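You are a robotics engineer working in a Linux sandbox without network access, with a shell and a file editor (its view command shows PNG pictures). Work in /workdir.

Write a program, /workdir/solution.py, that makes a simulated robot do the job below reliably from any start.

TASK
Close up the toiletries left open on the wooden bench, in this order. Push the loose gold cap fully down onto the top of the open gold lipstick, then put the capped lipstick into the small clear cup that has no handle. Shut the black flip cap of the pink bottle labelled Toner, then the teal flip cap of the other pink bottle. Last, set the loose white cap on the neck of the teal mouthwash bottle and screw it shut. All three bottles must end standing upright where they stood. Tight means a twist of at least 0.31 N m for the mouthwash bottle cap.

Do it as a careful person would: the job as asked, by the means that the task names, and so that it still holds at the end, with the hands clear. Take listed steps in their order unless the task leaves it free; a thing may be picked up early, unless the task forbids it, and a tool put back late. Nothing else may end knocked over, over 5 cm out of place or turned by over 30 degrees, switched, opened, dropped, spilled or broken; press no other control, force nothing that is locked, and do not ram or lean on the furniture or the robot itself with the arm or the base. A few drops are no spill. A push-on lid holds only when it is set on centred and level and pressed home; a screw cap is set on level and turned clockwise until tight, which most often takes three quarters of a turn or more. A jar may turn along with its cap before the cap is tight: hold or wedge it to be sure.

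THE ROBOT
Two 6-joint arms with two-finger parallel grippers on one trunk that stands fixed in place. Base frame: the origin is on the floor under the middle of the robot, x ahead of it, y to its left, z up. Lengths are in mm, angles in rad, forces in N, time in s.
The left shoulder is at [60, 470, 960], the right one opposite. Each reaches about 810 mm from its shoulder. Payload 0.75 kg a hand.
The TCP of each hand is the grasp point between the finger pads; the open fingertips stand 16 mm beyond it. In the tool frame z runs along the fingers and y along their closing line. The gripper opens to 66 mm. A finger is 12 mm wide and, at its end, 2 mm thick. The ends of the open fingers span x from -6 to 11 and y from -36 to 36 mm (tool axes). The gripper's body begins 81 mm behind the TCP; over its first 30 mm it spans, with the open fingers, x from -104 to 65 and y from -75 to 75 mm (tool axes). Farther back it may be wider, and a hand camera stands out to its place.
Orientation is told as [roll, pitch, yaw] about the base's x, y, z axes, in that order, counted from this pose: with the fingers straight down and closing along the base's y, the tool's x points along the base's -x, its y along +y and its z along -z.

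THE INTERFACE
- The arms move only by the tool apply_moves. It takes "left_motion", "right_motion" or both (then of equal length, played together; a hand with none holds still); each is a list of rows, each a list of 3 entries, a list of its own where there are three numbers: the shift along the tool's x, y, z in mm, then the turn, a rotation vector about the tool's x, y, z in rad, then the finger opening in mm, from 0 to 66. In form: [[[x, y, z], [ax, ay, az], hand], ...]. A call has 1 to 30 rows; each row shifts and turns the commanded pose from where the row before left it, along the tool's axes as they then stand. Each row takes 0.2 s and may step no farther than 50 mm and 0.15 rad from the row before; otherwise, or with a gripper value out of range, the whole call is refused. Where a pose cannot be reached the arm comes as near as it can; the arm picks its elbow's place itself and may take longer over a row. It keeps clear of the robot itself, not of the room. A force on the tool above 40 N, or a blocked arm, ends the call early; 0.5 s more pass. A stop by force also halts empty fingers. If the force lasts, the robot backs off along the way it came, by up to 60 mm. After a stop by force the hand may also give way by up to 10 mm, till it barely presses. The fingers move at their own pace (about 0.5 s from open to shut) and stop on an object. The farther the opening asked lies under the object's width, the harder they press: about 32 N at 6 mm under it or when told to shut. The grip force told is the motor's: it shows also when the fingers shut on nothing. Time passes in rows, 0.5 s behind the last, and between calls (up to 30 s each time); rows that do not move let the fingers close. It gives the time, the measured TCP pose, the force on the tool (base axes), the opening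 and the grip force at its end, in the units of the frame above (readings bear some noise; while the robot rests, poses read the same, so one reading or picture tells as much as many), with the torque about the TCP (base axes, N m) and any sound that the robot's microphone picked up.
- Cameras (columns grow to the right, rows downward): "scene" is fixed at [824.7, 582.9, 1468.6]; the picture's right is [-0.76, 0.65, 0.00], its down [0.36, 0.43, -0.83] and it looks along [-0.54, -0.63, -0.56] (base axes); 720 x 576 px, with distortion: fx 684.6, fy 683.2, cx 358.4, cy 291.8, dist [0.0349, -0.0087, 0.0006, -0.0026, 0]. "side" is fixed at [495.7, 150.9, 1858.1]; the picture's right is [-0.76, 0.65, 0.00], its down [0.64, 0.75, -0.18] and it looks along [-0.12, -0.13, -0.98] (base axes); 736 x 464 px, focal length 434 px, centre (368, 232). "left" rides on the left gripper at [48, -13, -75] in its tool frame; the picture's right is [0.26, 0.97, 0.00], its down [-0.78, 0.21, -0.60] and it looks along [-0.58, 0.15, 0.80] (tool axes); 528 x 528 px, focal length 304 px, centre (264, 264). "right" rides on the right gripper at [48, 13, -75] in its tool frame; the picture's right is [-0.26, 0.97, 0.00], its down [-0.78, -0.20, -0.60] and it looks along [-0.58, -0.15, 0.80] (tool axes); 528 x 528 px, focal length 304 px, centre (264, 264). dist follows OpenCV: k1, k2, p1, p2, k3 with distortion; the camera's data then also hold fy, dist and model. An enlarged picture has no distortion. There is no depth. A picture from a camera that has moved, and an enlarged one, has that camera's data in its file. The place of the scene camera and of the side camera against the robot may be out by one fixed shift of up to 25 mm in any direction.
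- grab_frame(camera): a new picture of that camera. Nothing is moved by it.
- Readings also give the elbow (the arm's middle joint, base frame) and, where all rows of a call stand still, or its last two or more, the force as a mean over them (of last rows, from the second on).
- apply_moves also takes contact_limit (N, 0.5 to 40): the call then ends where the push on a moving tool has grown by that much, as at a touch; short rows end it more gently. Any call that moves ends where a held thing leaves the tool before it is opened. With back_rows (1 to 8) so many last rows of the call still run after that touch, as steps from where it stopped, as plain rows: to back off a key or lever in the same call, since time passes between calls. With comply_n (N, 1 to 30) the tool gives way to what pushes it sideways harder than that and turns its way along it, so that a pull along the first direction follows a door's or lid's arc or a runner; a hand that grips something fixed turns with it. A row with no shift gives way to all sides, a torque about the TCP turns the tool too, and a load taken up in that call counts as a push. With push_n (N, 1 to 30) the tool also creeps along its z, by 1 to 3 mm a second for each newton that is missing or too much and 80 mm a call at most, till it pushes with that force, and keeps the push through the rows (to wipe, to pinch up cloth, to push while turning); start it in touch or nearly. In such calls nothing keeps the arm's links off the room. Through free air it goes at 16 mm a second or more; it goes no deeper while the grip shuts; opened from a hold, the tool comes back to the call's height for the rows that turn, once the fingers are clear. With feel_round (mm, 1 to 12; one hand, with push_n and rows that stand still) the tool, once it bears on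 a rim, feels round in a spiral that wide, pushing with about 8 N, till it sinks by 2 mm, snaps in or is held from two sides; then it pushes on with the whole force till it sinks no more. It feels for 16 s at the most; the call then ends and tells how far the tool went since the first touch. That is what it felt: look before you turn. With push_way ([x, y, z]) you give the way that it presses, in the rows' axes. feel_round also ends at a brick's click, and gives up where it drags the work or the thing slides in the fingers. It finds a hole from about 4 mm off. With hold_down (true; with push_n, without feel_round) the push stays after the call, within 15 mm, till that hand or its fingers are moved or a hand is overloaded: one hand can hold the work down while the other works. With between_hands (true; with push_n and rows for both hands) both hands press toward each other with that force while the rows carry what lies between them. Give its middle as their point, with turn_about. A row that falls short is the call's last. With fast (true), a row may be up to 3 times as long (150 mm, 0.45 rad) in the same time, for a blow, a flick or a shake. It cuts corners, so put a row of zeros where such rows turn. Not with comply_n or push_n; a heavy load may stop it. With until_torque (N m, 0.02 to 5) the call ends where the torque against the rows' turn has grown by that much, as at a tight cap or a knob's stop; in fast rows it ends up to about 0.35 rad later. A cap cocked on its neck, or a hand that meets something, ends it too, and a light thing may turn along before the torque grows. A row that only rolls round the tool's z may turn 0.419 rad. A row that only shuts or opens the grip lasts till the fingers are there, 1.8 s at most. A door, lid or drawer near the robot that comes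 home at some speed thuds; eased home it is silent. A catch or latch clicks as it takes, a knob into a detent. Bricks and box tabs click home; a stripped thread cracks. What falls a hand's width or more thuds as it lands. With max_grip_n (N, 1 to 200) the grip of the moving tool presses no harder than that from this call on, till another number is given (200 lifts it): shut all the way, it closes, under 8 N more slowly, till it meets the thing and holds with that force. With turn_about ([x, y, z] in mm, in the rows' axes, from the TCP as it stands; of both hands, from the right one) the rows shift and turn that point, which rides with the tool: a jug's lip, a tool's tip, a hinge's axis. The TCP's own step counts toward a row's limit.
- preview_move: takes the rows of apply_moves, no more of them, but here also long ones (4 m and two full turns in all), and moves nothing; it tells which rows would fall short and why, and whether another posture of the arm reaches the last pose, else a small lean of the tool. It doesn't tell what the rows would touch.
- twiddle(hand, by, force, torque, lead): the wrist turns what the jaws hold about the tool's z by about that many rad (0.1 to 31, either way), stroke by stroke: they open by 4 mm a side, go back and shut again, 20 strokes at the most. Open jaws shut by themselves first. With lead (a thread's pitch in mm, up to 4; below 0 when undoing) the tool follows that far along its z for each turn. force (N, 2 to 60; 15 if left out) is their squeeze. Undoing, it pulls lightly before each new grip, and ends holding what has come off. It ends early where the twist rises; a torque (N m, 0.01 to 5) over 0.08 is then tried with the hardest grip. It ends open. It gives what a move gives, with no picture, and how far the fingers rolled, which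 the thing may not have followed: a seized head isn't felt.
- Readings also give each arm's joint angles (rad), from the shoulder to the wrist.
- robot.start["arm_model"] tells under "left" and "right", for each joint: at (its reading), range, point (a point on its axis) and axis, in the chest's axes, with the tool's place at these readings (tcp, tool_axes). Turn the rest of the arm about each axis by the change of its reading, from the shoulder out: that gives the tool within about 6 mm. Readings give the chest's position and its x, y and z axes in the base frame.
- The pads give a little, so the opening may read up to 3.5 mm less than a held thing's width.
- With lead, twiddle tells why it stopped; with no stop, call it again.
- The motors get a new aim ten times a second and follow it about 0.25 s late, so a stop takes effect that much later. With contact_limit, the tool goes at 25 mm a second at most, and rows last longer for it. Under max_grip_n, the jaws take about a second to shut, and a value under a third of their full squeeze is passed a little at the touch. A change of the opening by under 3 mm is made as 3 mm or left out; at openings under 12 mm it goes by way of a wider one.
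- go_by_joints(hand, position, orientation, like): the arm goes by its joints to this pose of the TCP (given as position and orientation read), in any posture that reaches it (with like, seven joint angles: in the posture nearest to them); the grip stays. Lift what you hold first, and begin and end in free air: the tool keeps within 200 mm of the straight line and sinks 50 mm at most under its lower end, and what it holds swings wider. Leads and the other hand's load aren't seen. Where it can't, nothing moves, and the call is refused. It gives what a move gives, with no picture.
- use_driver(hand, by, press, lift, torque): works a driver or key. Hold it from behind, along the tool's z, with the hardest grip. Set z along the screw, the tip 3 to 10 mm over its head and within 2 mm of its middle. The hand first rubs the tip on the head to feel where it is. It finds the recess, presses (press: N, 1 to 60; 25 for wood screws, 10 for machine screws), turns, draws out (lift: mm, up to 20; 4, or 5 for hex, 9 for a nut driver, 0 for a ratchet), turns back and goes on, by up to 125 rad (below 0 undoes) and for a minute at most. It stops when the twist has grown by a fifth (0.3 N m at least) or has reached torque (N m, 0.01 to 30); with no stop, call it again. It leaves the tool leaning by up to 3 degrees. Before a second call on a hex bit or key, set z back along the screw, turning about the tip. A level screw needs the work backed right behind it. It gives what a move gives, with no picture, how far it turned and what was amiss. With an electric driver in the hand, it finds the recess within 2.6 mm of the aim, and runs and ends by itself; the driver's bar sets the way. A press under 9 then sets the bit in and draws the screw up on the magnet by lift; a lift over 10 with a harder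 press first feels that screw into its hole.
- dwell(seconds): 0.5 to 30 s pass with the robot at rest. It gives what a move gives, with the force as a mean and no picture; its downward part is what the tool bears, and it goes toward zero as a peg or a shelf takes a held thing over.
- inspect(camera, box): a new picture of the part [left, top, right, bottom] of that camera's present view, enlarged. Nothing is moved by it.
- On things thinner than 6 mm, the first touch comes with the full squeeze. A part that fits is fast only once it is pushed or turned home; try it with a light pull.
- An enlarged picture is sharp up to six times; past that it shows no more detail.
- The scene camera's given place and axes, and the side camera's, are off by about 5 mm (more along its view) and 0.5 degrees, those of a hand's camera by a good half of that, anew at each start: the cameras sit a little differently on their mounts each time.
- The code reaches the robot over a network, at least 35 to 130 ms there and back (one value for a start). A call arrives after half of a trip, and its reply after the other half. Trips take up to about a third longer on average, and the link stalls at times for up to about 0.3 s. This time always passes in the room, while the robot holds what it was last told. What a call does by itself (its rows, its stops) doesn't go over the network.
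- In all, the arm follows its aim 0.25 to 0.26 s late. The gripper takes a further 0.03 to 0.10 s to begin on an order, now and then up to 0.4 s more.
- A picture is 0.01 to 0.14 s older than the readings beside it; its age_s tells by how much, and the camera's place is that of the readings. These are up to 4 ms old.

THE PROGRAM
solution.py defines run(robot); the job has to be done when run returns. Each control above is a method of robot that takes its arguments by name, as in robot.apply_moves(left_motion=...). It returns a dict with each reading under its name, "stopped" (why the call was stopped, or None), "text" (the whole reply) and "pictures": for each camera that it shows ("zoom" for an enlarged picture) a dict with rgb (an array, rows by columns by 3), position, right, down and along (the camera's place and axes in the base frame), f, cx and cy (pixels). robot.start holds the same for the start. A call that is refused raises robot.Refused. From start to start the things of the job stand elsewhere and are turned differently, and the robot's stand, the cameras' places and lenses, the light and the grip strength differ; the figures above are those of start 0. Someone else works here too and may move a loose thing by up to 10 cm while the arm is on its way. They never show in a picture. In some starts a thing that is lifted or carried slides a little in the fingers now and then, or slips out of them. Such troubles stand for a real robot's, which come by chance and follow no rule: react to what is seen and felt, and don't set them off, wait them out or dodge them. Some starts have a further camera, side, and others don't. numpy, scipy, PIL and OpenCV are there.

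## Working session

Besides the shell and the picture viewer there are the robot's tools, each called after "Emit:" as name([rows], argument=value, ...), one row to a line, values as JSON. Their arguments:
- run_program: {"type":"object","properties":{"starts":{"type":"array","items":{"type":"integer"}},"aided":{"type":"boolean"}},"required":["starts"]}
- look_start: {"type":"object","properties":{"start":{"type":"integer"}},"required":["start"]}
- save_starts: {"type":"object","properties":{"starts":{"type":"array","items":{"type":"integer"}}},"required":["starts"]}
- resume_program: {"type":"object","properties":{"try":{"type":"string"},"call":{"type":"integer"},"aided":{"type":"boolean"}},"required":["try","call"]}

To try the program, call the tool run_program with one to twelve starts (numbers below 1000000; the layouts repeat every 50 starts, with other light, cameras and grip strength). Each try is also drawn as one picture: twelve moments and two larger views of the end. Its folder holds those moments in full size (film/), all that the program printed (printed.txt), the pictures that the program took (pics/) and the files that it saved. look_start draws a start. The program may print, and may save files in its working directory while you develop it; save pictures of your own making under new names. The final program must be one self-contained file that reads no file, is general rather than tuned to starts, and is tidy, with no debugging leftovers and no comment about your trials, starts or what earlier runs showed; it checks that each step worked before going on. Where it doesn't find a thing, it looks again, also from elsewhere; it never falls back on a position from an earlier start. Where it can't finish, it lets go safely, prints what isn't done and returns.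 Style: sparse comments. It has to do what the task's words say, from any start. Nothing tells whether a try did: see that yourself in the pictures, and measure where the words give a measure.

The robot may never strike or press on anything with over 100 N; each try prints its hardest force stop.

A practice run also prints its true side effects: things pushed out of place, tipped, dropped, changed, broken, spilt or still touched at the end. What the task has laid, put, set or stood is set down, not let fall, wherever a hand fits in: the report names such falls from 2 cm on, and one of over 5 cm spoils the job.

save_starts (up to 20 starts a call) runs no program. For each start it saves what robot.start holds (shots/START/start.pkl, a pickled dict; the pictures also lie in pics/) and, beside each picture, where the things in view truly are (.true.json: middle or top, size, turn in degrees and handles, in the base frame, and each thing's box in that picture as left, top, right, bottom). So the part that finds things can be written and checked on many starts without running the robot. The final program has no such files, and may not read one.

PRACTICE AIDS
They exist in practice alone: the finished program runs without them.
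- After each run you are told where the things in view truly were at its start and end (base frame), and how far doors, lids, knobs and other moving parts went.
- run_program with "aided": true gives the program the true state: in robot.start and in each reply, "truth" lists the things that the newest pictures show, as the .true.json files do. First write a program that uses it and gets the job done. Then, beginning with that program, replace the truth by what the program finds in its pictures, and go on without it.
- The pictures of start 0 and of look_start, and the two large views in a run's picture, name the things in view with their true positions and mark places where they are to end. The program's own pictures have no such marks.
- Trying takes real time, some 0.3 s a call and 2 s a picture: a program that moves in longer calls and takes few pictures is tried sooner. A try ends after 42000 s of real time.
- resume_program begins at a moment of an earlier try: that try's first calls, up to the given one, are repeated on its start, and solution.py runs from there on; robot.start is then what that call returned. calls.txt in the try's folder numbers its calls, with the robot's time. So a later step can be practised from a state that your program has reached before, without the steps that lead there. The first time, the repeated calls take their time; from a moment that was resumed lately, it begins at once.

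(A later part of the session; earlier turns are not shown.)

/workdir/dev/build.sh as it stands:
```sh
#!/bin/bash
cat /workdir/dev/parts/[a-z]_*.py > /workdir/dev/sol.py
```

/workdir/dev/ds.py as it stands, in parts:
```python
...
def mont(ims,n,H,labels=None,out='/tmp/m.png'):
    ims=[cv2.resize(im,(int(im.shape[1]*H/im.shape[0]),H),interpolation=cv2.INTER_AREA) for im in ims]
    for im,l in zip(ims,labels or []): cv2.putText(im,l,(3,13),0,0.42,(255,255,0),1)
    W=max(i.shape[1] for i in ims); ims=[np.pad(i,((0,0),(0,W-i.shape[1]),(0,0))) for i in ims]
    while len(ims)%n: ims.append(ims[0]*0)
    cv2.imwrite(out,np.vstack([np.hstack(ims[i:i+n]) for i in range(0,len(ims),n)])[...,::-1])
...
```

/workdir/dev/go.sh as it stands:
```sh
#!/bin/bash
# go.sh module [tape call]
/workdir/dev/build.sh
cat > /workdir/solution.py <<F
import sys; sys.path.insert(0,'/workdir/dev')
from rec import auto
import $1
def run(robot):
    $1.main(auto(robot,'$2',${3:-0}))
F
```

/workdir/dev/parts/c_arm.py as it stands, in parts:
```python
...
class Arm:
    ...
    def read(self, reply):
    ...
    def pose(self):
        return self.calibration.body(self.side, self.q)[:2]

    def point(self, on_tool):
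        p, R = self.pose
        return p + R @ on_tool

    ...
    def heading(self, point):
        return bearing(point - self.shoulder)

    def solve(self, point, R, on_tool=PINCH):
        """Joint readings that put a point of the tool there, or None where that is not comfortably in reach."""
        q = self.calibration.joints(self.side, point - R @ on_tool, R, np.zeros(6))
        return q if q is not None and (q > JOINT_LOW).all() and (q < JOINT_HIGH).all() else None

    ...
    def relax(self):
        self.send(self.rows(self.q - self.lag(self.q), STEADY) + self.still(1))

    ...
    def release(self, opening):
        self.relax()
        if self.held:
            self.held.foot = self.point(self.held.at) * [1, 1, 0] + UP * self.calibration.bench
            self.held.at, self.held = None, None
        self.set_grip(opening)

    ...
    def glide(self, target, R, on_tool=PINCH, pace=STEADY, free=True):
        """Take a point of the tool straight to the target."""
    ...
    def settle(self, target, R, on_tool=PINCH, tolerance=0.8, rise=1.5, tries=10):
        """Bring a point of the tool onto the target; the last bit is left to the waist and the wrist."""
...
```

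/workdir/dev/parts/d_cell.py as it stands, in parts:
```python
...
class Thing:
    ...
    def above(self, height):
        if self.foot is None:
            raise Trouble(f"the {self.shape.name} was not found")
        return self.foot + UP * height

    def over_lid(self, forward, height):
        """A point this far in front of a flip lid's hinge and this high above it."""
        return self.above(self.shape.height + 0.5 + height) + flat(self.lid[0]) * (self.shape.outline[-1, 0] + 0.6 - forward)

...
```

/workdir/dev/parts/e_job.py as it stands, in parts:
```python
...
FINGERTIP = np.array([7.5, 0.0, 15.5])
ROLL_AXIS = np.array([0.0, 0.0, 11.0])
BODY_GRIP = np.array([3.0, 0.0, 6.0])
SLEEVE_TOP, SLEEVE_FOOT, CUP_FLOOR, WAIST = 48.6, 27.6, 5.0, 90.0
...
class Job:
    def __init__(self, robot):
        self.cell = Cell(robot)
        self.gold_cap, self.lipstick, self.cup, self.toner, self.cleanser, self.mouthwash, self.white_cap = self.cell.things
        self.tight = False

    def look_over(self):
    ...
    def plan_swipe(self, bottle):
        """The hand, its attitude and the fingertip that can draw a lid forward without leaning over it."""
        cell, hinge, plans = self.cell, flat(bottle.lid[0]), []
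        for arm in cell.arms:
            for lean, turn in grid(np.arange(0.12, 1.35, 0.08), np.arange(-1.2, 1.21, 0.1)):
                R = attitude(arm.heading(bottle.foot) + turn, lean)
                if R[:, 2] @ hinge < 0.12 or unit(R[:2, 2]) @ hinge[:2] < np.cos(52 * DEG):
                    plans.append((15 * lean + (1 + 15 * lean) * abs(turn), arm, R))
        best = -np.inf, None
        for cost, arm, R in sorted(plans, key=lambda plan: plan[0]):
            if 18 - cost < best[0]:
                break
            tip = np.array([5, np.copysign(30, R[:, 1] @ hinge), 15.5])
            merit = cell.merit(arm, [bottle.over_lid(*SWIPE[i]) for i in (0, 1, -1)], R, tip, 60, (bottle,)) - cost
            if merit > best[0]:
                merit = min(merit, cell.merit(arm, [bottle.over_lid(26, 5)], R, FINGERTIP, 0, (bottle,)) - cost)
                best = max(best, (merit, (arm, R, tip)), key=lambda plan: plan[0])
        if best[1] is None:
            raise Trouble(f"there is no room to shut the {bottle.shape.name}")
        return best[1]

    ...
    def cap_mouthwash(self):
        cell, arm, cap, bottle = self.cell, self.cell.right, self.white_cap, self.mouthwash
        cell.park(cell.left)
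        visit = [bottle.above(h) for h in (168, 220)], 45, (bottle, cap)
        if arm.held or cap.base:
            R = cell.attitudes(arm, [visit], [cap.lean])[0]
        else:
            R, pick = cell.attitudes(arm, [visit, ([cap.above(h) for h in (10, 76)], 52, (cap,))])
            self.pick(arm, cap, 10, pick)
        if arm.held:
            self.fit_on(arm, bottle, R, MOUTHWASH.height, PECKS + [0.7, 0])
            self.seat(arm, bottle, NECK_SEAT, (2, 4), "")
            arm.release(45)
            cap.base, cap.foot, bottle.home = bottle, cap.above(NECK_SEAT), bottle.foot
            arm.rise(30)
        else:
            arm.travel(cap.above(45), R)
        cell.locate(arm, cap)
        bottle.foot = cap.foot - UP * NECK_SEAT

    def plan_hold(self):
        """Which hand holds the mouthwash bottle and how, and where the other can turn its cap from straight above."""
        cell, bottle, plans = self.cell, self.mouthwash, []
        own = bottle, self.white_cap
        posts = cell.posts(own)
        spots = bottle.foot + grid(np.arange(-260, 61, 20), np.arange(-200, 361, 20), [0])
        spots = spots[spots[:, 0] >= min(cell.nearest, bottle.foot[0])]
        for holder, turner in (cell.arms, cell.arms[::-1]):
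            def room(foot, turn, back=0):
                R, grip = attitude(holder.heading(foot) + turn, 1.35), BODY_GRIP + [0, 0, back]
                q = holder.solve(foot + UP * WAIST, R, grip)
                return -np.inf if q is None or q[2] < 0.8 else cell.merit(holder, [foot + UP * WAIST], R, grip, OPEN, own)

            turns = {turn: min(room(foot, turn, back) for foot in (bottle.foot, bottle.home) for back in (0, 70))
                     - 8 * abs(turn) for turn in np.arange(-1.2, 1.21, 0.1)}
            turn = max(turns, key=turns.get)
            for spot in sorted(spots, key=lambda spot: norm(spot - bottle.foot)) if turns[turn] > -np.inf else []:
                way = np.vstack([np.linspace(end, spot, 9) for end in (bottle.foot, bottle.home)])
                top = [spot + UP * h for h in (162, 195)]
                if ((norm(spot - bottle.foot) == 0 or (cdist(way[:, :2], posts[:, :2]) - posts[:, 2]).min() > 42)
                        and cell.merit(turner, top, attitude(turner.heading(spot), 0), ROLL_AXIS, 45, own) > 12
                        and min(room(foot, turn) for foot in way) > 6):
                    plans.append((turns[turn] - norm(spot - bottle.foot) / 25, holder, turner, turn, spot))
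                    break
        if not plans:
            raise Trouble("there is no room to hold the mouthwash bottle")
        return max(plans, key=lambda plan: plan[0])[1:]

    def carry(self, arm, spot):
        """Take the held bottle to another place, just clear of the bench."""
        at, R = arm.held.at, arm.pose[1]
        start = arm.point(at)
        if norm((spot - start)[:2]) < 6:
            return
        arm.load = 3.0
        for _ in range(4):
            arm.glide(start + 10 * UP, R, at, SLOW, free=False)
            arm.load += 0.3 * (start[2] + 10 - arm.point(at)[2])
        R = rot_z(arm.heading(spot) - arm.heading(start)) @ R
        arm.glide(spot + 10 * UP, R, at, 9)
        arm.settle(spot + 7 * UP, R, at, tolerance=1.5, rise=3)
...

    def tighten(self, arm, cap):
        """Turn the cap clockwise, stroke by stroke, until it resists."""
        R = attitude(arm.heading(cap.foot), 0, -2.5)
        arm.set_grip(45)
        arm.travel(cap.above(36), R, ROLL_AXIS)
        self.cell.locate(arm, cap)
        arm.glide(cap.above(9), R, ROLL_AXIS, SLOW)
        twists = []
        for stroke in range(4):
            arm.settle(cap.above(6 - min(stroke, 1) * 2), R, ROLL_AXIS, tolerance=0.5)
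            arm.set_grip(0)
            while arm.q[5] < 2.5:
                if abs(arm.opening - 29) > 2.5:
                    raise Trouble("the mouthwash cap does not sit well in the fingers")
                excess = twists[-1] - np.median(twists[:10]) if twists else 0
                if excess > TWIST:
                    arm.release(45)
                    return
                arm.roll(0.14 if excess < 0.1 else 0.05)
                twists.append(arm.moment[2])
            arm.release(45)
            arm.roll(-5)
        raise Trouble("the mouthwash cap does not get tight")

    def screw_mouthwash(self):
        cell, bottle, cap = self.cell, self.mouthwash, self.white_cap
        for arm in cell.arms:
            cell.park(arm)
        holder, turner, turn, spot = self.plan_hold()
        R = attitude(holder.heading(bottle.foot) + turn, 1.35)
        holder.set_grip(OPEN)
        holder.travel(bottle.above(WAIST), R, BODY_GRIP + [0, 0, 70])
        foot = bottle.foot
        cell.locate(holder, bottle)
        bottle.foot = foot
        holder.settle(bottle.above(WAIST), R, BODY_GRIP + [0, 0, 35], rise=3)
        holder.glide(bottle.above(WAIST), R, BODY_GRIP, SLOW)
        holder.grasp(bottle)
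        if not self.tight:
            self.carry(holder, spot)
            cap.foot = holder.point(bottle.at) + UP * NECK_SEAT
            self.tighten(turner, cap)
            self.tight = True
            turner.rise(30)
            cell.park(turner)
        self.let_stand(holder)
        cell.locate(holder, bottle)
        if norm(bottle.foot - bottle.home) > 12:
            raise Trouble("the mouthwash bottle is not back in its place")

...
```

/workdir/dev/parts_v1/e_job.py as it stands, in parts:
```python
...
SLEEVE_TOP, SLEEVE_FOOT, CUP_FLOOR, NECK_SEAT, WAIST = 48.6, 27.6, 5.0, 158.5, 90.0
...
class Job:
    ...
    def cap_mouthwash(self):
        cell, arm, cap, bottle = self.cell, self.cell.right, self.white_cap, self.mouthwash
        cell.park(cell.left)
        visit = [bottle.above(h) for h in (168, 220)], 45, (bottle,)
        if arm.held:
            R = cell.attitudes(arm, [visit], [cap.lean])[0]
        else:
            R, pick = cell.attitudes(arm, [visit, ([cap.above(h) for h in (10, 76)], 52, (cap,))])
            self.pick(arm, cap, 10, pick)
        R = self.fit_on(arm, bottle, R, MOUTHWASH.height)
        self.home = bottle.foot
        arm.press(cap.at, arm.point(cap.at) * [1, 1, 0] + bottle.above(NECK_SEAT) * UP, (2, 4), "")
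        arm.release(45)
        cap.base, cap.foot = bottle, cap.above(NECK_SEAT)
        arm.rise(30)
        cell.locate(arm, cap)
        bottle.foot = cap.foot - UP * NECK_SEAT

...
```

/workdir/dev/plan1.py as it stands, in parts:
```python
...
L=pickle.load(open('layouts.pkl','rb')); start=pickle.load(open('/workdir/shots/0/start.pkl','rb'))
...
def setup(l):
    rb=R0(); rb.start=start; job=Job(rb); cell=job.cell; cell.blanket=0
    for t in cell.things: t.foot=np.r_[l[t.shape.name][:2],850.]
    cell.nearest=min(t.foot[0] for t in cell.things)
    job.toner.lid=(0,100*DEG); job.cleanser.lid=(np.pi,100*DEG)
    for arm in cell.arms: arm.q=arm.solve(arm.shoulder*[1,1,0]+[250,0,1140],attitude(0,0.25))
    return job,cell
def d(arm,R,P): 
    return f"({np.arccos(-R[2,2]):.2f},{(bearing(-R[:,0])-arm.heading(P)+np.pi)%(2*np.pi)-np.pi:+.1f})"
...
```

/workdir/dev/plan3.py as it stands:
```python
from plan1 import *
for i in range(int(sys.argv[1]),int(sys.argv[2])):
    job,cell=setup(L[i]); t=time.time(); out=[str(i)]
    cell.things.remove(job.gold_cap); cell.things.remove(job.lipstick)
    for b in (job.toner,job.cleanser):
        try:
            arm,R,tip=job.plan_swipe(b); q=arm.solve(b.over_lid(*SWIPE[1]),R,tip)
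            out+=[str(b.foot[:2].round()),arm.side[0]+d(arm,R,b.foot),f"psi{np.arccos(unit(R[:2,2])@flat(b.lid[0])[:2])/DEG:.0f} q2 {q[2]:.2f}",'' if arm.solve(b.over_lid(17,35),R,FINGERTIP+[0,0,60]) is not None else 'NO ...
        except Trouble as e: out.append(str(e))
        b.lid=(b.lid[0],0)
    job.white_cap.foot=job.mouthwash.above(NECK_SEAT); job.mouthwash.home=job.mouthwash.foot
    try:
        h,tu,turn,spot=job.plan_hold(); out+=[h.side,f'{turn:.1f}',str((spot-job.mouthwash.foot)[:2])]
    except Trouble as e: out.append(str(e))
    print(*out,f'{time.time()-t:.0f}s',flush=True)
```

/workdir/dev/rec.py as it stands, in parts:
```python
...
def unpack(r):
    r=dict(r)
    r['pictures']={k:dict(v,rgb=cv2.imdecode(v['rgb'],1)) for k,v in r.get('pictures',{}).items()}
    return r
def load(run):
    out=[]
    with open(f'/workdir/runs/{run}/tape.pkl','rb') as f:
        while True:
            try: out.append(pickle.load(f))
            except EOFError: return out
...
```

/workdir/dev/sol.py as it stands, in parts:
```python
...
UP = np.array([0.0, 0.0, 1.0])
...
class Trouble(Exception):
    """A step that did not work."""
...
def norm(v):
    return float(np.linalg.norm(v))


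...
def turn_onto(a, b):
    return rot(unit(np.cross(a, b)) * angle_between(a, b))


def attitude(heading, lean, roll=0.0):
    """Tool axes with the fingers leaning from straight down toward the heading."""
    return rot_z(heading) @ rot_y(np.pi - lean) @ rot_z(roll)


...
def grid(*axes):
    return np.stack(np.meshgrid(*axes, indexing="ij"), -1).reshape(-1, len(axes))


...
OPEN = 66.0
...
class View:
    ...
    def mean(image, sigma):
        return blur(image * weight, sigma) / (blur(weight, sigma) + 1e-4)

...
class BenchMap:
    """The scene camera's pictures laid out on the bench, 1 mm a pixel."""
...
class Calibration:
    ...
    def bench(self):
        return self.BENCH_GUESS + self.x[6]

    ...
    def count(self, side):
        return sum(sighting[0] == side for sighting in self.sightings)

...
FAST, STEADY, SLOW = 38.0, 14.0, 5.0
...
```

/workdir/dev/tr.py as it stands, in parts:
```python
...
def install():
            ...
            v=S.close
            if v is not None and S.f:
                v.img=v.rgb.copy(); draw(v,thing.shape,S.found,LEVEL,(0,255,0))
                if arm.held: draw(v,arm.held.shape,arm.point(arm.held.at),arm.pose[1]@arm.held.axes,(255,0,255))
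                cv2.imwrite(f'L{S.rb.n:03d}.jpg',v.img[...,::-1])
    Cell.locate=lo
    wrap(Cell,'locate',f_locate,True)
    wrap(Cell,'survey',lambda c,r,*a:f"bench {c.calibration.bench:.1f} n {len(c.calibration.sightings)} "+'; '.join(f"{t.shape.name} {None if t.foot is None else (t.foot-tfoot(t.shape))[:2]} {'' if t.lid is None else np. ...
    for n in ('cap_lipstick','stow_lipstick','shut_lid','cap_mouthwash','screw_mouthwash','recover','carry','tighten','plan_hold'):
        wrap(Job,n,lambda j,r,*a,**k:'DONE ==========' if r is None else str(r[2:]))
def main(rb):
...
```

```bash
cd /workdir/dev; python - <<'E'
def sub(f,a,b):
    s=open(f).read(); assert s.count(a)==1,(f,a); open(f,'w').write(s.replace(a,b))
e='parts/e_job.py'
s=open(e).read(); i=s.index('    def plan_hold'); j=s.index('    def tighten')
s=s[:i]+'''    def plan_hold(self):
        """Which hand holds the mouthwash bottle and how, and where the other can turn its cap from straight above."""
        cell, bottle, plans = self.cell, self.mouthwash, []
        own = bottle, self.white_cap
        posts = cell.posts(own)
        spots = bottle.foot + grid(np.arange(-260, 61, 20), np.arange(-200, 361, 20), [0])
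        spots = sorted(spots[spots[:, 0] >= min(cell.nearest, bottle.foot[0])], key=lambda spot: norm(spot - bottle.foot))
        for holder, turner in (cell.arms, cell.arms[::-1]):
            def hold(foot, turn):
                return attitude(holder.heading(foot) + turn, 1.35)

            def room(foot, turn, back=0):
                R, grip = hold(foot, turn), BODY_GRIP + [0, 0, back]
                q = holder.solve(foot + UP * WAIST, R, grip)
                return -np.inf if q is None or q[2] < 0.8 else cell.merit(holder, [foot + UP * WAIST], R, grip, OPEN, own)

            def passable(spot, turn_there):
                way = np.vstack([np.linspace(np.r_[end, turn], np.r_[spot, turn_there], 9) for end in ends])
                return ((norm(spot - bottle.foot) == 0 or (cdist(way[:, :2], posts[:, :2]) - posts[:, 2]).min() > 42)
                        and all(room(stop[:3], stop[3]) > 6 for stop in way))

            ends = bottle.foot, bottle.home
            merit, turn = max((min(room(foot, turn, back) for foot in ends for back in (0, 70)) - 8 * abs(turn), turn)
                              for turn in np.arange(-1.2, 1.21, 0.1))
            for spot in spots if merit > -np.inf else []:
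                top = [spot + UP * h for h in (162, 195)]
                if cell.merit(turner, top, attitude(turner.heading(spot), 0), ROLL_AXIS, 45, own) > 12:
                    there = next((share * turn for share in (1, 0.5, 0) if passable(spot, share * turn)), None)
                    if there is not None:
                        plans.append((merit - norm(spot - bottle.foot) / 25, holder, turner, hold(bottle.foot, turn),
                                      spot, hold(spot, there)))
                        break
        if not plans:
            raise Trouble("there is no room to hold the mouthwash bottle")
        return max(plans, key=lambda plan: plan[0])[1:]

    def carry(self, arm, spot, R):
        """Take the held bottle to another place, just clear of the bench."""
        at, axes = arm.held.at, arm.pose[1]
        start = arm.point(at)
        if norm((spot - start)[:2]) < 6:
            return
        arm.load = 3.0
        for _ in range(4):
            arm.glide(start + 10 * UP, axes, at, SLOW, free=False)
            arm.load += 0.3 * (start[2] + 10 - arm.point(at)[2])
        R = turn_onto(R @ arm.held.axes[:, 2], UP) @ R
        arm.glide(spot + 10 * UP, R, at, 9)
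        arm.settle(spot + 7 * UP, R, at, tolerance=1.5, rise=3)
        arm.glide(spot, R, at, 3, free=False)
        arm.load = 0.0
        arm.relax()

    def let_stand(self, arm):
        """Set the held bottle down as it stood, and draw the hand away."""
        self.carry(arm, self.mouthwash.home, self.bottle_grip)
        arm.release(OPEN)
        self.white_cap.foot = self.mouthwash.above(NECK_SEAT)
        arm.glide(arm.point(BODY_GRIP), arm.pose[1], BODY_GRIP + [0, 0, 70], SLOW)

'''+s[j:]
open(e,'w').write(s)
sub(e,'''        holder, turner, turn, spot = self.plan_hold()
        R = attitude(holder.heading(bottle.foot) + turn, 1.35)
''','''        holder, turner, R, spot, R_there = self.plan_hold()
        self.bottle_grip = R
''')
sub(e,"self.carry(holder, spot)","self.carry(holder, spot, R_there)")
sub(e,"        self.tight = False\n","        self.bottle_grip, self.tight = None, False\n")
sub(e,'''            if merit > best[0]:
                merit = min(merit, cell.merit(arm, [bottle.over_lid(26, 5)], R, FINGERTIP, 0, (bottle,)) - cost)
''','''            if merit > best[0]:
                stops = [bottle.over_lid(26, 5), bottle.over_lid(17, 35) - 60 * R[:, 2]]
                merit = min(merit, cell.merit(arm, stops, R, FINGERTIP, 0, (bottle,)) - cost)
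''')
sub('plan3.py','''h,tu,turn,spot=job.plan_hold(); out+=[h.side,f'{turn:.1f}',''','''h,tu,R,spot,R2=job.plan_hold(); out+=[h.side,d(h,R,job.mouthwash.foot),d(h,R2,spot),''')
sub('tr.py',"str(r[2:])","f'{r[0].side} {r[2][:,2]*10} {r[3] if len(r)>3 else 0}' if len(r)>3 else f'{r[0].side} {r[1][:,2]*10}'")
sub('tr.py',"'plan_hold')","'plan_hold','plan_swipe','withdraw','put_back')")
E
./build.sh; (python plan3.py 0 20 > /tmp/p1 &  python plan3.py 20 40 > /tmp/p2; wait); cat /tmp/p1 /tmp/p2 | sed 's/  */ /g' | awk '/NOVIEW|room|^(31|6|9|3|15|26) /'; ./go.sh tr
```

```text
3 [540. -70.] r(0.68,+0.3) psi57 q2 0.87 [ 520. -300.] r(0.20,+0.0) psi160 q2 1.44 right (1.35,-0.1) (1.35,-0.1) [-120. 260.] 0s
6 [590. -70.] r(0.92,+0.3) psi54 q2 0.94 [ 570. -300.] r(0.36,+0.0) psi162 q2 1.41 right (1.35,+0.0) (1.35,+0.0) [-100. 300.] 0s
9 [590. -70.] r(1.00,+0.5) psi66 q2 0.95 [ 570. -300.] r(0.36,+0.0) psi162 q2 1.41 left (1.35,+0.0) (1.35,+0.0) [-40. -80.] 0s
15 [590. -20.] l(1.24,-0.2) psi54 q2 0.92 [ 570. -250.] r(0.36,+0.0) psi157 q2 1.31 right (1.35,-0.7) (1.35,-0.7) [-160. 260.] 0s
26 [540. -70.] r(0.76,+0.3) psi57 q2 1.01 [ 520. -300.] r(0.20,+0.0) psi160 q2 1.44 right (1.35,+0.0) (1.35,+0.0) [-140. 260.] 0s
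31 [590. -70.] r(0.92,+0.3) psi54 q2 0.94 [ 570. -300.] r(0.36,+0.0) psi162 q2 1.41 there is no room to hold the mouthwash bottle 0s
```

```bash
cd /workdir/dev; cat > /tmp/t.py <<'E'
import sys; sys.path.insert(0,'/workdir/dev')
from plan1 import *
job,cell=setup(L[31]); cell.things.remove(job.gold_cap); cell.things.remove(job.lipstick)
job.toner.lid=(0,0); job.cleanser.lid=(np.pi,0); b=job.mouthwash; job.white_cap.foot=b.above(NECK_SEAT)
own=(b,job.white_cap); posts=cell.posts(own); print(cell.nearest)
for y in range(-240,200,40):
  row=[]
  for x in range(430,620,30):
    spot=np.array([x,y,850.]); top=[spot+UP*h for h in (162,195)]
    m=cell.merit(cell.left,top,attitude(cell.left.heading(spot),0),ROLL_AXIS,45,own)
    way=np.linspace(b.foot,spot,9); g=(cdist(way[:,:2],posts[:,:2])-posts[:,2]).min()
    qs=[cell.right.solve(spot+UP*90,attitude(cell.right.heading(spot)+t,1.35),BODY_GRIP) for t in (-0.7,0)]
    row.append(f"{m:4.0f}/{g:3.0f}/"+','.join('-' if q is None else f'{q[2]:.1f}' for q in qs))
  print(y,row)
E
python /tmp/t.py
```

```text
430.0
-240 ['-inf/ 56/2.3,2.5', '-inf/ 55/2.2,2.4', '-inf/ 53/2.1,2.3', '-inf/ 50/2.0,2.2', '-inf/ 41/1.9,2.1', '-inf/ 39/1.7,2.0', '-inf/ 50/1.6,1.9']
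-200 ['-inf/ 61/2.2,2.5', '-inf/ 61/2.1,2.4', '-inf/ 61/2.0,2.3', '-inf/ 61/1.9,2.2', '-inf/ 61/1.8,2.1', '-inf/ 61/1.7,2.0', '-inf/ 61/1.5,1.8']
-160 ['-inf/ 61/2.1,2.4', '-inf/ 61/2.0,2.3', '-inf/ 61/1.9,2.2', '-inf/ 61/1.8,2.1', '-inf/ 61/1.7,2.0', '-inf/ 61/1.6,1.9', '-inf/ 61/1.4,1.8']
-120 ['-inf/ 61/2.0,2.3', '-inf/ 61/1.9,2.2', '-inf/ 61/1.8,2.1', '-inf/ 61/1.7,2.0', '-inf/ 41/1.6,1.9', '-inf/ 30/1.4,1.8', '-inf/ 33/1.3,1.7']
-80 ['-inf/ 61/1.9,2.2', '-inf/ 61/1.8,2.1', '-inf/ 61/1.7,2.0', '-inf/ 44/1.6,1.9', '-inf/ 17/1.4,1.8', '-inf/ -7/1.3,1.7', '-inf/  1/1.2,1.5']
-40 ['-inf/ 61/1.7,2.0', '-inf/ 61/1.6,1.9', '-inf/ 50/1.5,1.9', '-inf/ 31/1.4,1.8', '-inf/ 12/1.3,1.7', '-inf/ -9/1.2,1.5', '-inf/ -2/1.0,1.4']
0 ['-inf/ 61/1.6,1.9', '-inf/ 54/1.5,1.8', '-inf/ 39/1.4,1.7', '-inf/ 22/1.3,1.6', '-inf/  7/1.1,1.5', '-inf/ -7/1.0,1.4', '-inf/ -4/0.7,1.2']
40 ['-inf/ 56/1.4,1.8', '-inf/ 44/1.3,1.7', '-inf/ 31/1.2,1.6', '-inf/ 18/1.1,1.5', '-inf/  5/0.9,1.4', '-inf/ -7/0.7,1.2', '-inf/ -3/-,1.1']
80 ['-inf/ 48/1.2,1.6', '-inf/ 38/1.1,1.5', '-inf/ 25/1.0,1.4', '-inf/ 10/0.8,1.3', '-inf/ -5/-,1.2', '-inf/-16/-,1.0', '-inf/-11/-,0.8']
120 ['  14/ 40/1.0,1.4', '-inf/ 31/0.8,1.3', '-inf/ 21/0.6,1.2', '-inf/ 11/-,1.1', '-inf/  4/-,0.9', '-inf/  0/-,0.7', '-inf/  2/-,-']
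160 ['  18/ 36/0.6,1.2', '  15/ 25/-,1.1', '-inf/ 14/-,1.0', '-inf/  4/-,0.8', '-inf/ -4/-,-', '-inf/-13/-,-', '-inf/-11/-,-']
```

```bash
cd /workdir/dev; cat > /tmp/t.py <<'E'
import sys; sys.path.insert(0,'/workdir/dev')
from ds import *
import rec
ims=[]
for run in ['022_start%d'%i for i in range(1,9)]:
    f=open(f'/workdir/runs/{run}/tape.pkl','rb'); z=[]
    while len(z)<9:
        n,kw,r=pickle.load(f)
        if n=='inspect': z.append(rec.unpack(r)['pictures']['zoom'])
    m=BenchMap(z,850.); share=m.mask[300:1000].mean(0)
    print(run,220+np.argmax(share>0.3),share[::10][:14].round(1))
    im=m.rgb.copy(); im[~m.mask]//=2; ims.append(np.ascontiguousarray(im))
mont(ims,8,420)
E
python /tmp/t.py
```

```text
022_start1 329 [0.  0.  0.  0.  0.  0.  0.  0.  0.  0.  0.1 0.8 0.8 0.8]
022_start2 362 [0.  0.  0.  0.3 0.2 0.2 0.2 0.2 0.1 0.  0.  0.  0.  0. ]
022_start3 320 [0. 0. 0. 0. 0. 0. 0. 0. 0. 0. 1. 1. 1. 1.]
022_start4 254 [0.  0.  0.  0.  0.6 0.6 0.5 0.6 0.5 0.1 0.2 0.3 0.4 0.4]
022_start5 295 [0.  0.  0.  0.  0.  0.1 0.1 0.1 1.  1.  1.  0.9 1.  0.9]
022_start6 250 [0.  0.  0.1 0.3 0.4 0.5 0.5 0.5 0.6 0.3 0.3 0.3 0.4 0.5]
022_start7 241 [0.  0.2 0.2 0.4 0.4 0.4 0.2 0.7 0.4 0.2 0.7 0.6 0.7 0.8]
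022_start8 334 [0.  0.  0.  0.  0.  0.  0.  0.  0.  0.  0.  0.  0.9 0.9]
```

View /tmp/m.png

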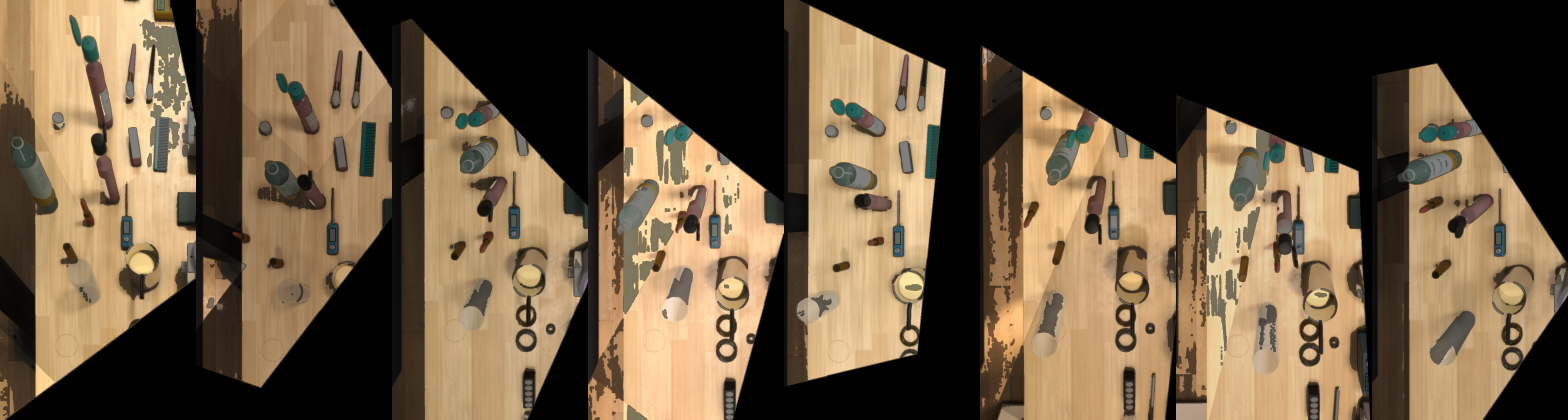

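```bash
cd /workdir/dev; python - <<'E'
def sub(f,a,b):
    s=open(f).read(); assert s.count(a)==1,(f,a); open(f,'w').write(s.replace(a,b))
e='parts/e_job.py'
s=open(e).read(); i=s.index('    def plan_hold'); j=s.index('    def tighten')
s=s[:i]+'''    def plan_hold(self):
        """The hand that holds the mouthwash bottle, the other, and the bottle's way to where that can turn its cap."""
        cell, bottle, plans = self.cell, self.mouthwash, []
        own, foot = (bottle, self.white_cap), bottle.foot
        posts = cell.posts(own)
        spots = foot + grid(np.arange(-260, 61, 20), np.arange(-200, 401, 20), [0])
        spots = sorted(spots[spots[:, 0] >= min(cell.nearest, foot[0])], key=lambda spot: norm(spot - foot))
        for holder, turner in (cell.arms, cell.arms[::-1]):
            def hold(stop):
                return stop[:3], attitude(holder.heading(stop[:3]) + stop[3], 1.35)

            def room(stop, back=0):
                (place, R), grip = hold(stop), BODY_GRIP + [0, 0, back]
                q = holder.solve(place + UP * WAIST, R, grip)
                return -np.inf if q is None or q[2] < 0.8 else cell.merit(holder, [place + UP * WAIST], R, grip, OPEN, own)

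            def gap(stop):
                return (cdist([stop[:2]], posts[:, :2]) - posts[:, 2]).min()

            def ways(start):
                for spot in spots:
                    top = [spot + UP * h for h in (162, 195)]
                    if cell.merit(turner, top, attitude(turner.heading(spot), 0), ROLL_AXIS, 45, own) > 12:
                        for share in (1, 0.5, 0):
                            end = np.r_[spot, share * start[3]]
                            yield [start, end]
                            yield [start, np.r_[end[0], start[1:]], end]

            merit, turn = max((min(room(np.r_[foot, turn], back) for back in (0, 70)) - 8 * abs(turn), turn)
                              for turn in np.arange(-1.2, 1.21, 0.1))
            for way in ways(np.r_[foot, turn]) if merit > -np.inf else []:
                stops = np.vstack([np.linspace(a, b, 12) for a, b in zip(way, way[1:])])
                if all(gap(stop) >= min(45, gap(foot)) and room(stop) > 6 for stop in stops):
                    plans.append((merit - norm(way[-1][:3] - foot) / 25, holder, turner, [hold(stop) for stop in way]))
                    break
        if not plans:
            raise Trouble("there is no room to hold the mouthwash bottle")
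        return max(plans, key=lambda plan: plan[0])[1:]

    def carry(self, arm, stops):
        """Take the held bottle through these places and attitudes, just clear of the bench, and set it down."""
        at, R = arm.held.at, arm.pose[1]
        start = arm.point(at)
        if norm((stops[-1][0] - start)[:2]) < 6:
            return
        arm.load = 3.0
        for _ in range(4):
            arm.glide(start + 10 * UP, R, at, SLOW, free=False)
            arm.load += 0.3 * (start[2] + 10 - arm.point(at)[2])
        for spot, R in stops:
            R = turn_onto(R @ arm.held.axes[:, 2], UP) @ R
            arm.glide(spot + 10 * UP, R, at, 9)
        arm.settle(spot + 7 * UP, R, at, tolerance=1.5, rise=3)
        arm.glide(spot, R, at, 3, free=False)
        arm.load = 0.0
        arm.relax()

    def let_stand(self, arm):
        """Set the held bottle down as it stood, and draw the hand away."""
        self.carry(arm, self.way[-2::-1])
        arm.release(OPEN)
        self.white_cap.foot = self.mouthwash.above(NECK_SEAT)
        arm.glide(arm.point(BODY_GRIP), arm.pose[1], BODY_GRIP + [0, 0, 70], SLOW)

'''+s[j:]
open(e,'w').write(s)
sub(e,'''        holder, turner, R, spot, R_there = self.plan_hold()
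        self.bottle_grip = R
''','''        holder, turner, self.way = self.plan_hold()
        R = self.way[0][1]
''')
sub(e,"self.carry(holder, spot, R_there)","self.carry(holder, self.way[1:])")
sub(e,"self.bottle_grip, self.tight = None, False\n","self.way, self.tight = None, False\n")
sub(e,'''        if norm(bottle.foot - bottle.home) > 12:''','''        if norm(bottle.foot - foot) > 12:''')
sub(e,"cap.base, cap.foot, bottle.home = bottle, cap.above(NECK_SEAT), bottle.foot","cap.base, cap.foot = bottle, cap.above(NECK_SEAT)")
sub('plan3.py','''h,tu,R,spot,R2=job.plan_hold(); out+=[h.side,d(h,R,job.mouthwash.foot),d(h,R2,spot),str((spot-job.mouthwash.foot)[:2])]''','''h,tu,way=job.plan_hold(); out+=[h.side]+[d(h,R,s)+str((s-job.mouthwash.foot)[:2]) for s,R in way]''')
sub('tr.py',"f'{r[0].side} {r[2][:,2]*10} {r[3] if len(r)>3 else 0}' if len(r)>3 else f'{r[0].side} {r[1][:,2]*10}'","f'{r[0].side} {[s for s,_ in r[2]]}' if isinstance(r[2],list) else f'{r[0].side} {r[1][:,2]*10}'")
E
./build.sh; (python plan3.py 0 20 > /tmp/p1 &  python plan3.py 20 40 > /tmp/p2; wait); cat /tmp/p1 /tmp/p2 | sed 's/  */ /g; s/^\([0-9]*\) .*q2 [0-9.]* /\1 /; s/1.35,//g' ; ./go.sh tr
```

```text
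0 left (+0.0)[0. 0.] (+0.0)[0. 0.] 0s
1 right (+0.0)[0. 0.] (+0.0)[ 0. 80.] 0s
2 left (+0.0)[0. 0.] (+0.0)[-80. -80.] 0s
3 right (-0.1)[0. 0.] (-0.1)[-120. 260.] 0s
4 left (+0.0)[0. 0.] (+0.0)[ 0. -40.] 0s
5 left (+0.3)[0. 0.] (+0.3)[-60. -20.] 0s
6 right (+0.0)[0. 0.] (+0.0)[-100. 300.] 0s
7 left (+0.0)[0. 0.] (+0.0)[0. 0.] 0s
8 left (+0.0)[0. 0.] (+0.0)[-20. -20.] 0s
9 left (+0.0)[0. 0.] (+0.0)[-40. -80.] 0s
10 left (+0.0)[0. 0.] (+0.0)[0. 0.] 0s
11 left (+0.0)[0. 0.] (+0.0)[-60. -80.] 0s
12 left (+0.0)[0. 0.] (+0.0)[0. 0.] 0s
13 left (+0.1)[0. 0.] (+0.1)[-40. -20.] 0s
14 left (+0.0)[0. 0.] (+0.0)[0. 0.] 0s
15 right (-0.7)[0. 0.] (-0.7)[-160. 260.] 0s
16 left (+0.0)[0. 0.] (+0.0)[ 0. -40.] 0s
17 left (+0.0)[0. 0.] (+0.0)[-20. 0.] 0s
18 left (+0.0)[0. 0.] (+0.0)[0. 0.] 0s
19 left (+0.0)[0. 0.] (+0.0)[ 0. -40.] 0s
20 left (+0.0)[0. 0.] (+0.0)[-20. 0.] 0s
21 left (+0.0)[0. 0.] (+0.0)[-40. -40.] 0s
22 left (+0.0)[0. 0.] (+0.0)[0. 0.] 0s
23 left (+0.0)[0. 0.] (+0.0)[-20. -20.] 0s
24 left (+0.0)[0. 0.] (+0.0)[-40. -60.] 0s
25 left (+0.0)[0. 0.] (+0.0)[0. 0.] 0s
26 right (+0.0)[0. 0.] (+0.0)[-140. 260.] 0s
27 left (+0.0)[0. 0.] (+0.0)[0. 0.] 0s
28 left (+0.0)[0. 0.] (+0.0)[ 0. -40.] 0s
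29 left (+0.0)[0. 0.] (+0.0)[0. 0.] 0s
30 left (+0.0)[0. 0.] (+0.0)[0. 0.] 0s
31 right (-0.7)[0. 0.] (-0.7)[-160. 0.] (-0.7)[-160. 340.] 0s
32 left (+0.4)[0. 0.] (+0.4)[-80. -60.] 0s
33 left (+0.0)[0. 0.] (+0.0)[-20. -20.] 0s
34 left (+0.0)[0. 0.] (+0.0)[ 0. -20.] 0s
35 left (+0.0)[0. 0.] (+0.0)[-40. -20.] 0s
36 left (+0.0)[0. 0.] (+0.0)[-20. 0.] 0s
37 left (+0.1)[0. 0.] (+0.1)[-100. -40.] 0s
38 left (+0.0)[0. 0.] (+0.0)[-40. -20.] 0s
39 left (+0.0)[0. 0.] (+0.0)[0. 0.] 0s
```

Emit:
run_program(starts=[9,10], aided=true)

```text
start 9: the program ran to its end; ended at 783 s after 448 calls; force stops 0; side effects: none; picture: runs/023_start9/film.png
truly, at the start (base frame, mm): lipstick middle [444.0, 74.0, 884.0], turned -89.0 degrees; rinsing cup middle [502.0, 292.0, 898.0], turned -2.0 degrees; toner bottle lid middle [613.0, -70.0, 1009.0], turned to 100.0 degrees (shut 0.0, open 150.0); cleanser bottle lid middle [546.0, -300.0, 1016.0], turned to 100.0 degrees (shut 0.0, open 150.0); mouthwash bottle middle [476.0, -50.0, 934.0], turned -67.0 degrees; lipstick cap middle [470.0, 120.0, 873.0], turned 90.0 degrees; mouthwash bottle cap middle [430.0, -290.0, 858.0], turned 90.0 degrees; cleanser bottle middle [570.0, -300.0, 924.0], turned 90.0 degrees; toner bottle middle [590.0, -70.0, 921.0], turned -90.0 degrees; bath thermometer power button middle [635.0, 72.0, 865.0], slid to -0.0 (shut 0.0, open 2.0)
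truly, at the end (base frame, mm): lipstick middle [506.0, 291.0, 889.0], turned -65.0 degrees; rinsing cup middle [502.0, 292.0, 898.0], turned -2.0 degrees; toner bottle lid middle [589.0, -70.0, 995.0], turned to -0.0 degrees (shut 0.0, open 150.0); cleanser bottle lid middle [571.0, -300.0, 1002.0], turned to -0.0 degrees (shut 0.0, open 150.0); mouthwash bottle middle [472.0, -50.0, 934.0], turned -68.0 degrees; lipstick cap middle [506.0, 291.0, 906.0], turned 143.0 degrees; cleanser bottle middle [570.0, -300.0, 925.0], turned 90.0 degrees
truly, parts that move: toner bottle lid turns from 0 (shut) to 150 (open) degrees: 100 at the start, -0 to 100 on the way, -0 at the end; cleanser bottle lid turns from 0 (shut) to 150 (open) degrees: 100 at the start, -0 to 100 on the way, -0 at the end; bath thermometer power button slides from 0 (shut) to 2 (open) mm: -0 at the start, -0 to -0 on the way, -0 at the end; wax heater dial turns from 0 (shut) to 140 (open) degrees: 0 at the start, 0 to 0 on the way, 0 at the end; label printer print button slides from 0 (shut) to 2 (open) mm: -0 at the start, -0 to -0 on the way, -0 at the end; steriliser box start button slides from 0 (shut) to 2 (open) mm: -0 at the start, -0 to -0 on the way, -0 at the end; ultrasonic cleaner start button slides from 0 (shut) to 2 (open) mm: -0 at the start, -0 to -0 on the way, -0 at the end; brush washer power button slides from 0 (shut) to 2 (open) mm: -0 at the start, -0 to -0 on the way, -0 at the end
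gold [0.6 0.8 0.9 0.9]
All done.

start 10: the program ran to its end; ended at 460 s after 263 calls; force stops 0; side effects: none; picture: runs/023_start10/film.png
truly, at the start (base frame, mm): lipstick middle [400.0, 108.0, 884.0], turned 150.0 degrees; rinsing cup middle [461.0, 410.0, 898.0], turned -14.0 degrees; toner bottle lid middle [563.0, 30.0, 1009.0], turned to 100.0 degrees (shut 0.0, open 150.0); cleanser bottle lid middle [496.0, -200.0, 1016.0], turned to 100.0 degrees (shut 0.0, open 150.0); mouthwash bottle middle [407.0, -110.0, 934.0], turned 95.0 degrees; mouthwash bottle cap middle [380.0, -190.0, 858.0], turned 90.0 degrees; lipstick cap middle [420.0, 220.0, 873.0], turned 90.0 degrees; cleanser bottle middle [520.0, -200.0, 924.0], turned 90.0 degrees; toner bottle middle [540.0, 30.0, 921.0], turned -90.0 degrees; bath thermometer power button middle [585.0, 172.0, 865.0], slid to -0.0 (shut 0.0, open 2.0); bath thermometer middle [585.0, 90.0, 857.0], turned -90.0 degrees; nail buffer middle [610.0, -110.0, 861.0], turned 82.0 degrees
truly, at the end (base frame, mm): lipstick middle [460.0, 410.0, 889.0], turned -172.0 degrees; rinsing cup middle [461.0, 410.0, 898.0], turned -14.0 degrees; toner bottle lid middle [539.0, 30.0, 995.0], turned to -0.0 degrees (shut 0.0, open 150.0); cleanser bottle lid middle [521.0, -200.0, 1002.0], turned to -0.0 degrees (shut 0.0, open 150.0); mouthwash bottle middle [408.0, -109.0, 934.0], turned 96.0 degrees; lipstick cap middle [460.0, 410.0, 906.0], turned 119.0 degrees; mouthwash bottle cap middle [408.0, -109.0, 1014.0], turned -165.0 degrees; cleanser bottle middle [520.0, -200.0, 925.0], turned 90.0 degrees; rechargeable battery middle [600.0, -577.0, 857.0], turned 90.0 degrees;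 rechargeable battery middle [600.0, -603.0, 857.0], turned 90.0 degrees; bangle middle [620.0, 435.0, 853.0], turned 90.0 degrees; bangle middle [620.0, 510.0, 853.0], turned 90.0 degrees; blusher brush middle [600.0, -340.0, 863.0], turned 95.0 degrees; rechargeable battery middle [600.0, -629.0, 857.0], turned 90.0 degrees
truly, parts that move: toner bottle lid turns from 0 (shut) to 150 (open) degrees: 100 at the start, -0 to 100 on the way, -0 at the end; cleanser bottle lid turns from 0 (shut) to 150 (open) degrees: 100 at the start, -0 to 100 on the way, -0 at the end; bath thermometer power button slides from 0 (shut) to 2 (open) mm: -0 at the start, -0 to -0 on the way, -0 at the end; wax heater dial turns from 0 (shut) to 140 (open) degrees: 0 at the start, 0 to 0 on the way, 0 at the end; label printer print button slides from 0 (shut) to 2 (open) mm: -0 at the start, -0 to -0 on the way, -0 at the end; steriliser box start button slides from 0 (shut) to 2 (open) mm: -0 at the start, -0 to -0 on the way, -0 at the end; brush washer power button slides from 0 (shut) to 2 (open) mm: -0 at the start, -0 to -0 on the way, -0 at the end; steriliser box lid turns from 0 (shut) to 105 (open) degrees: -0 at the start, -0 to -0 on the way, -0 at the end
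gold [0.6 0.7 0.7 0.8]
All done.
```

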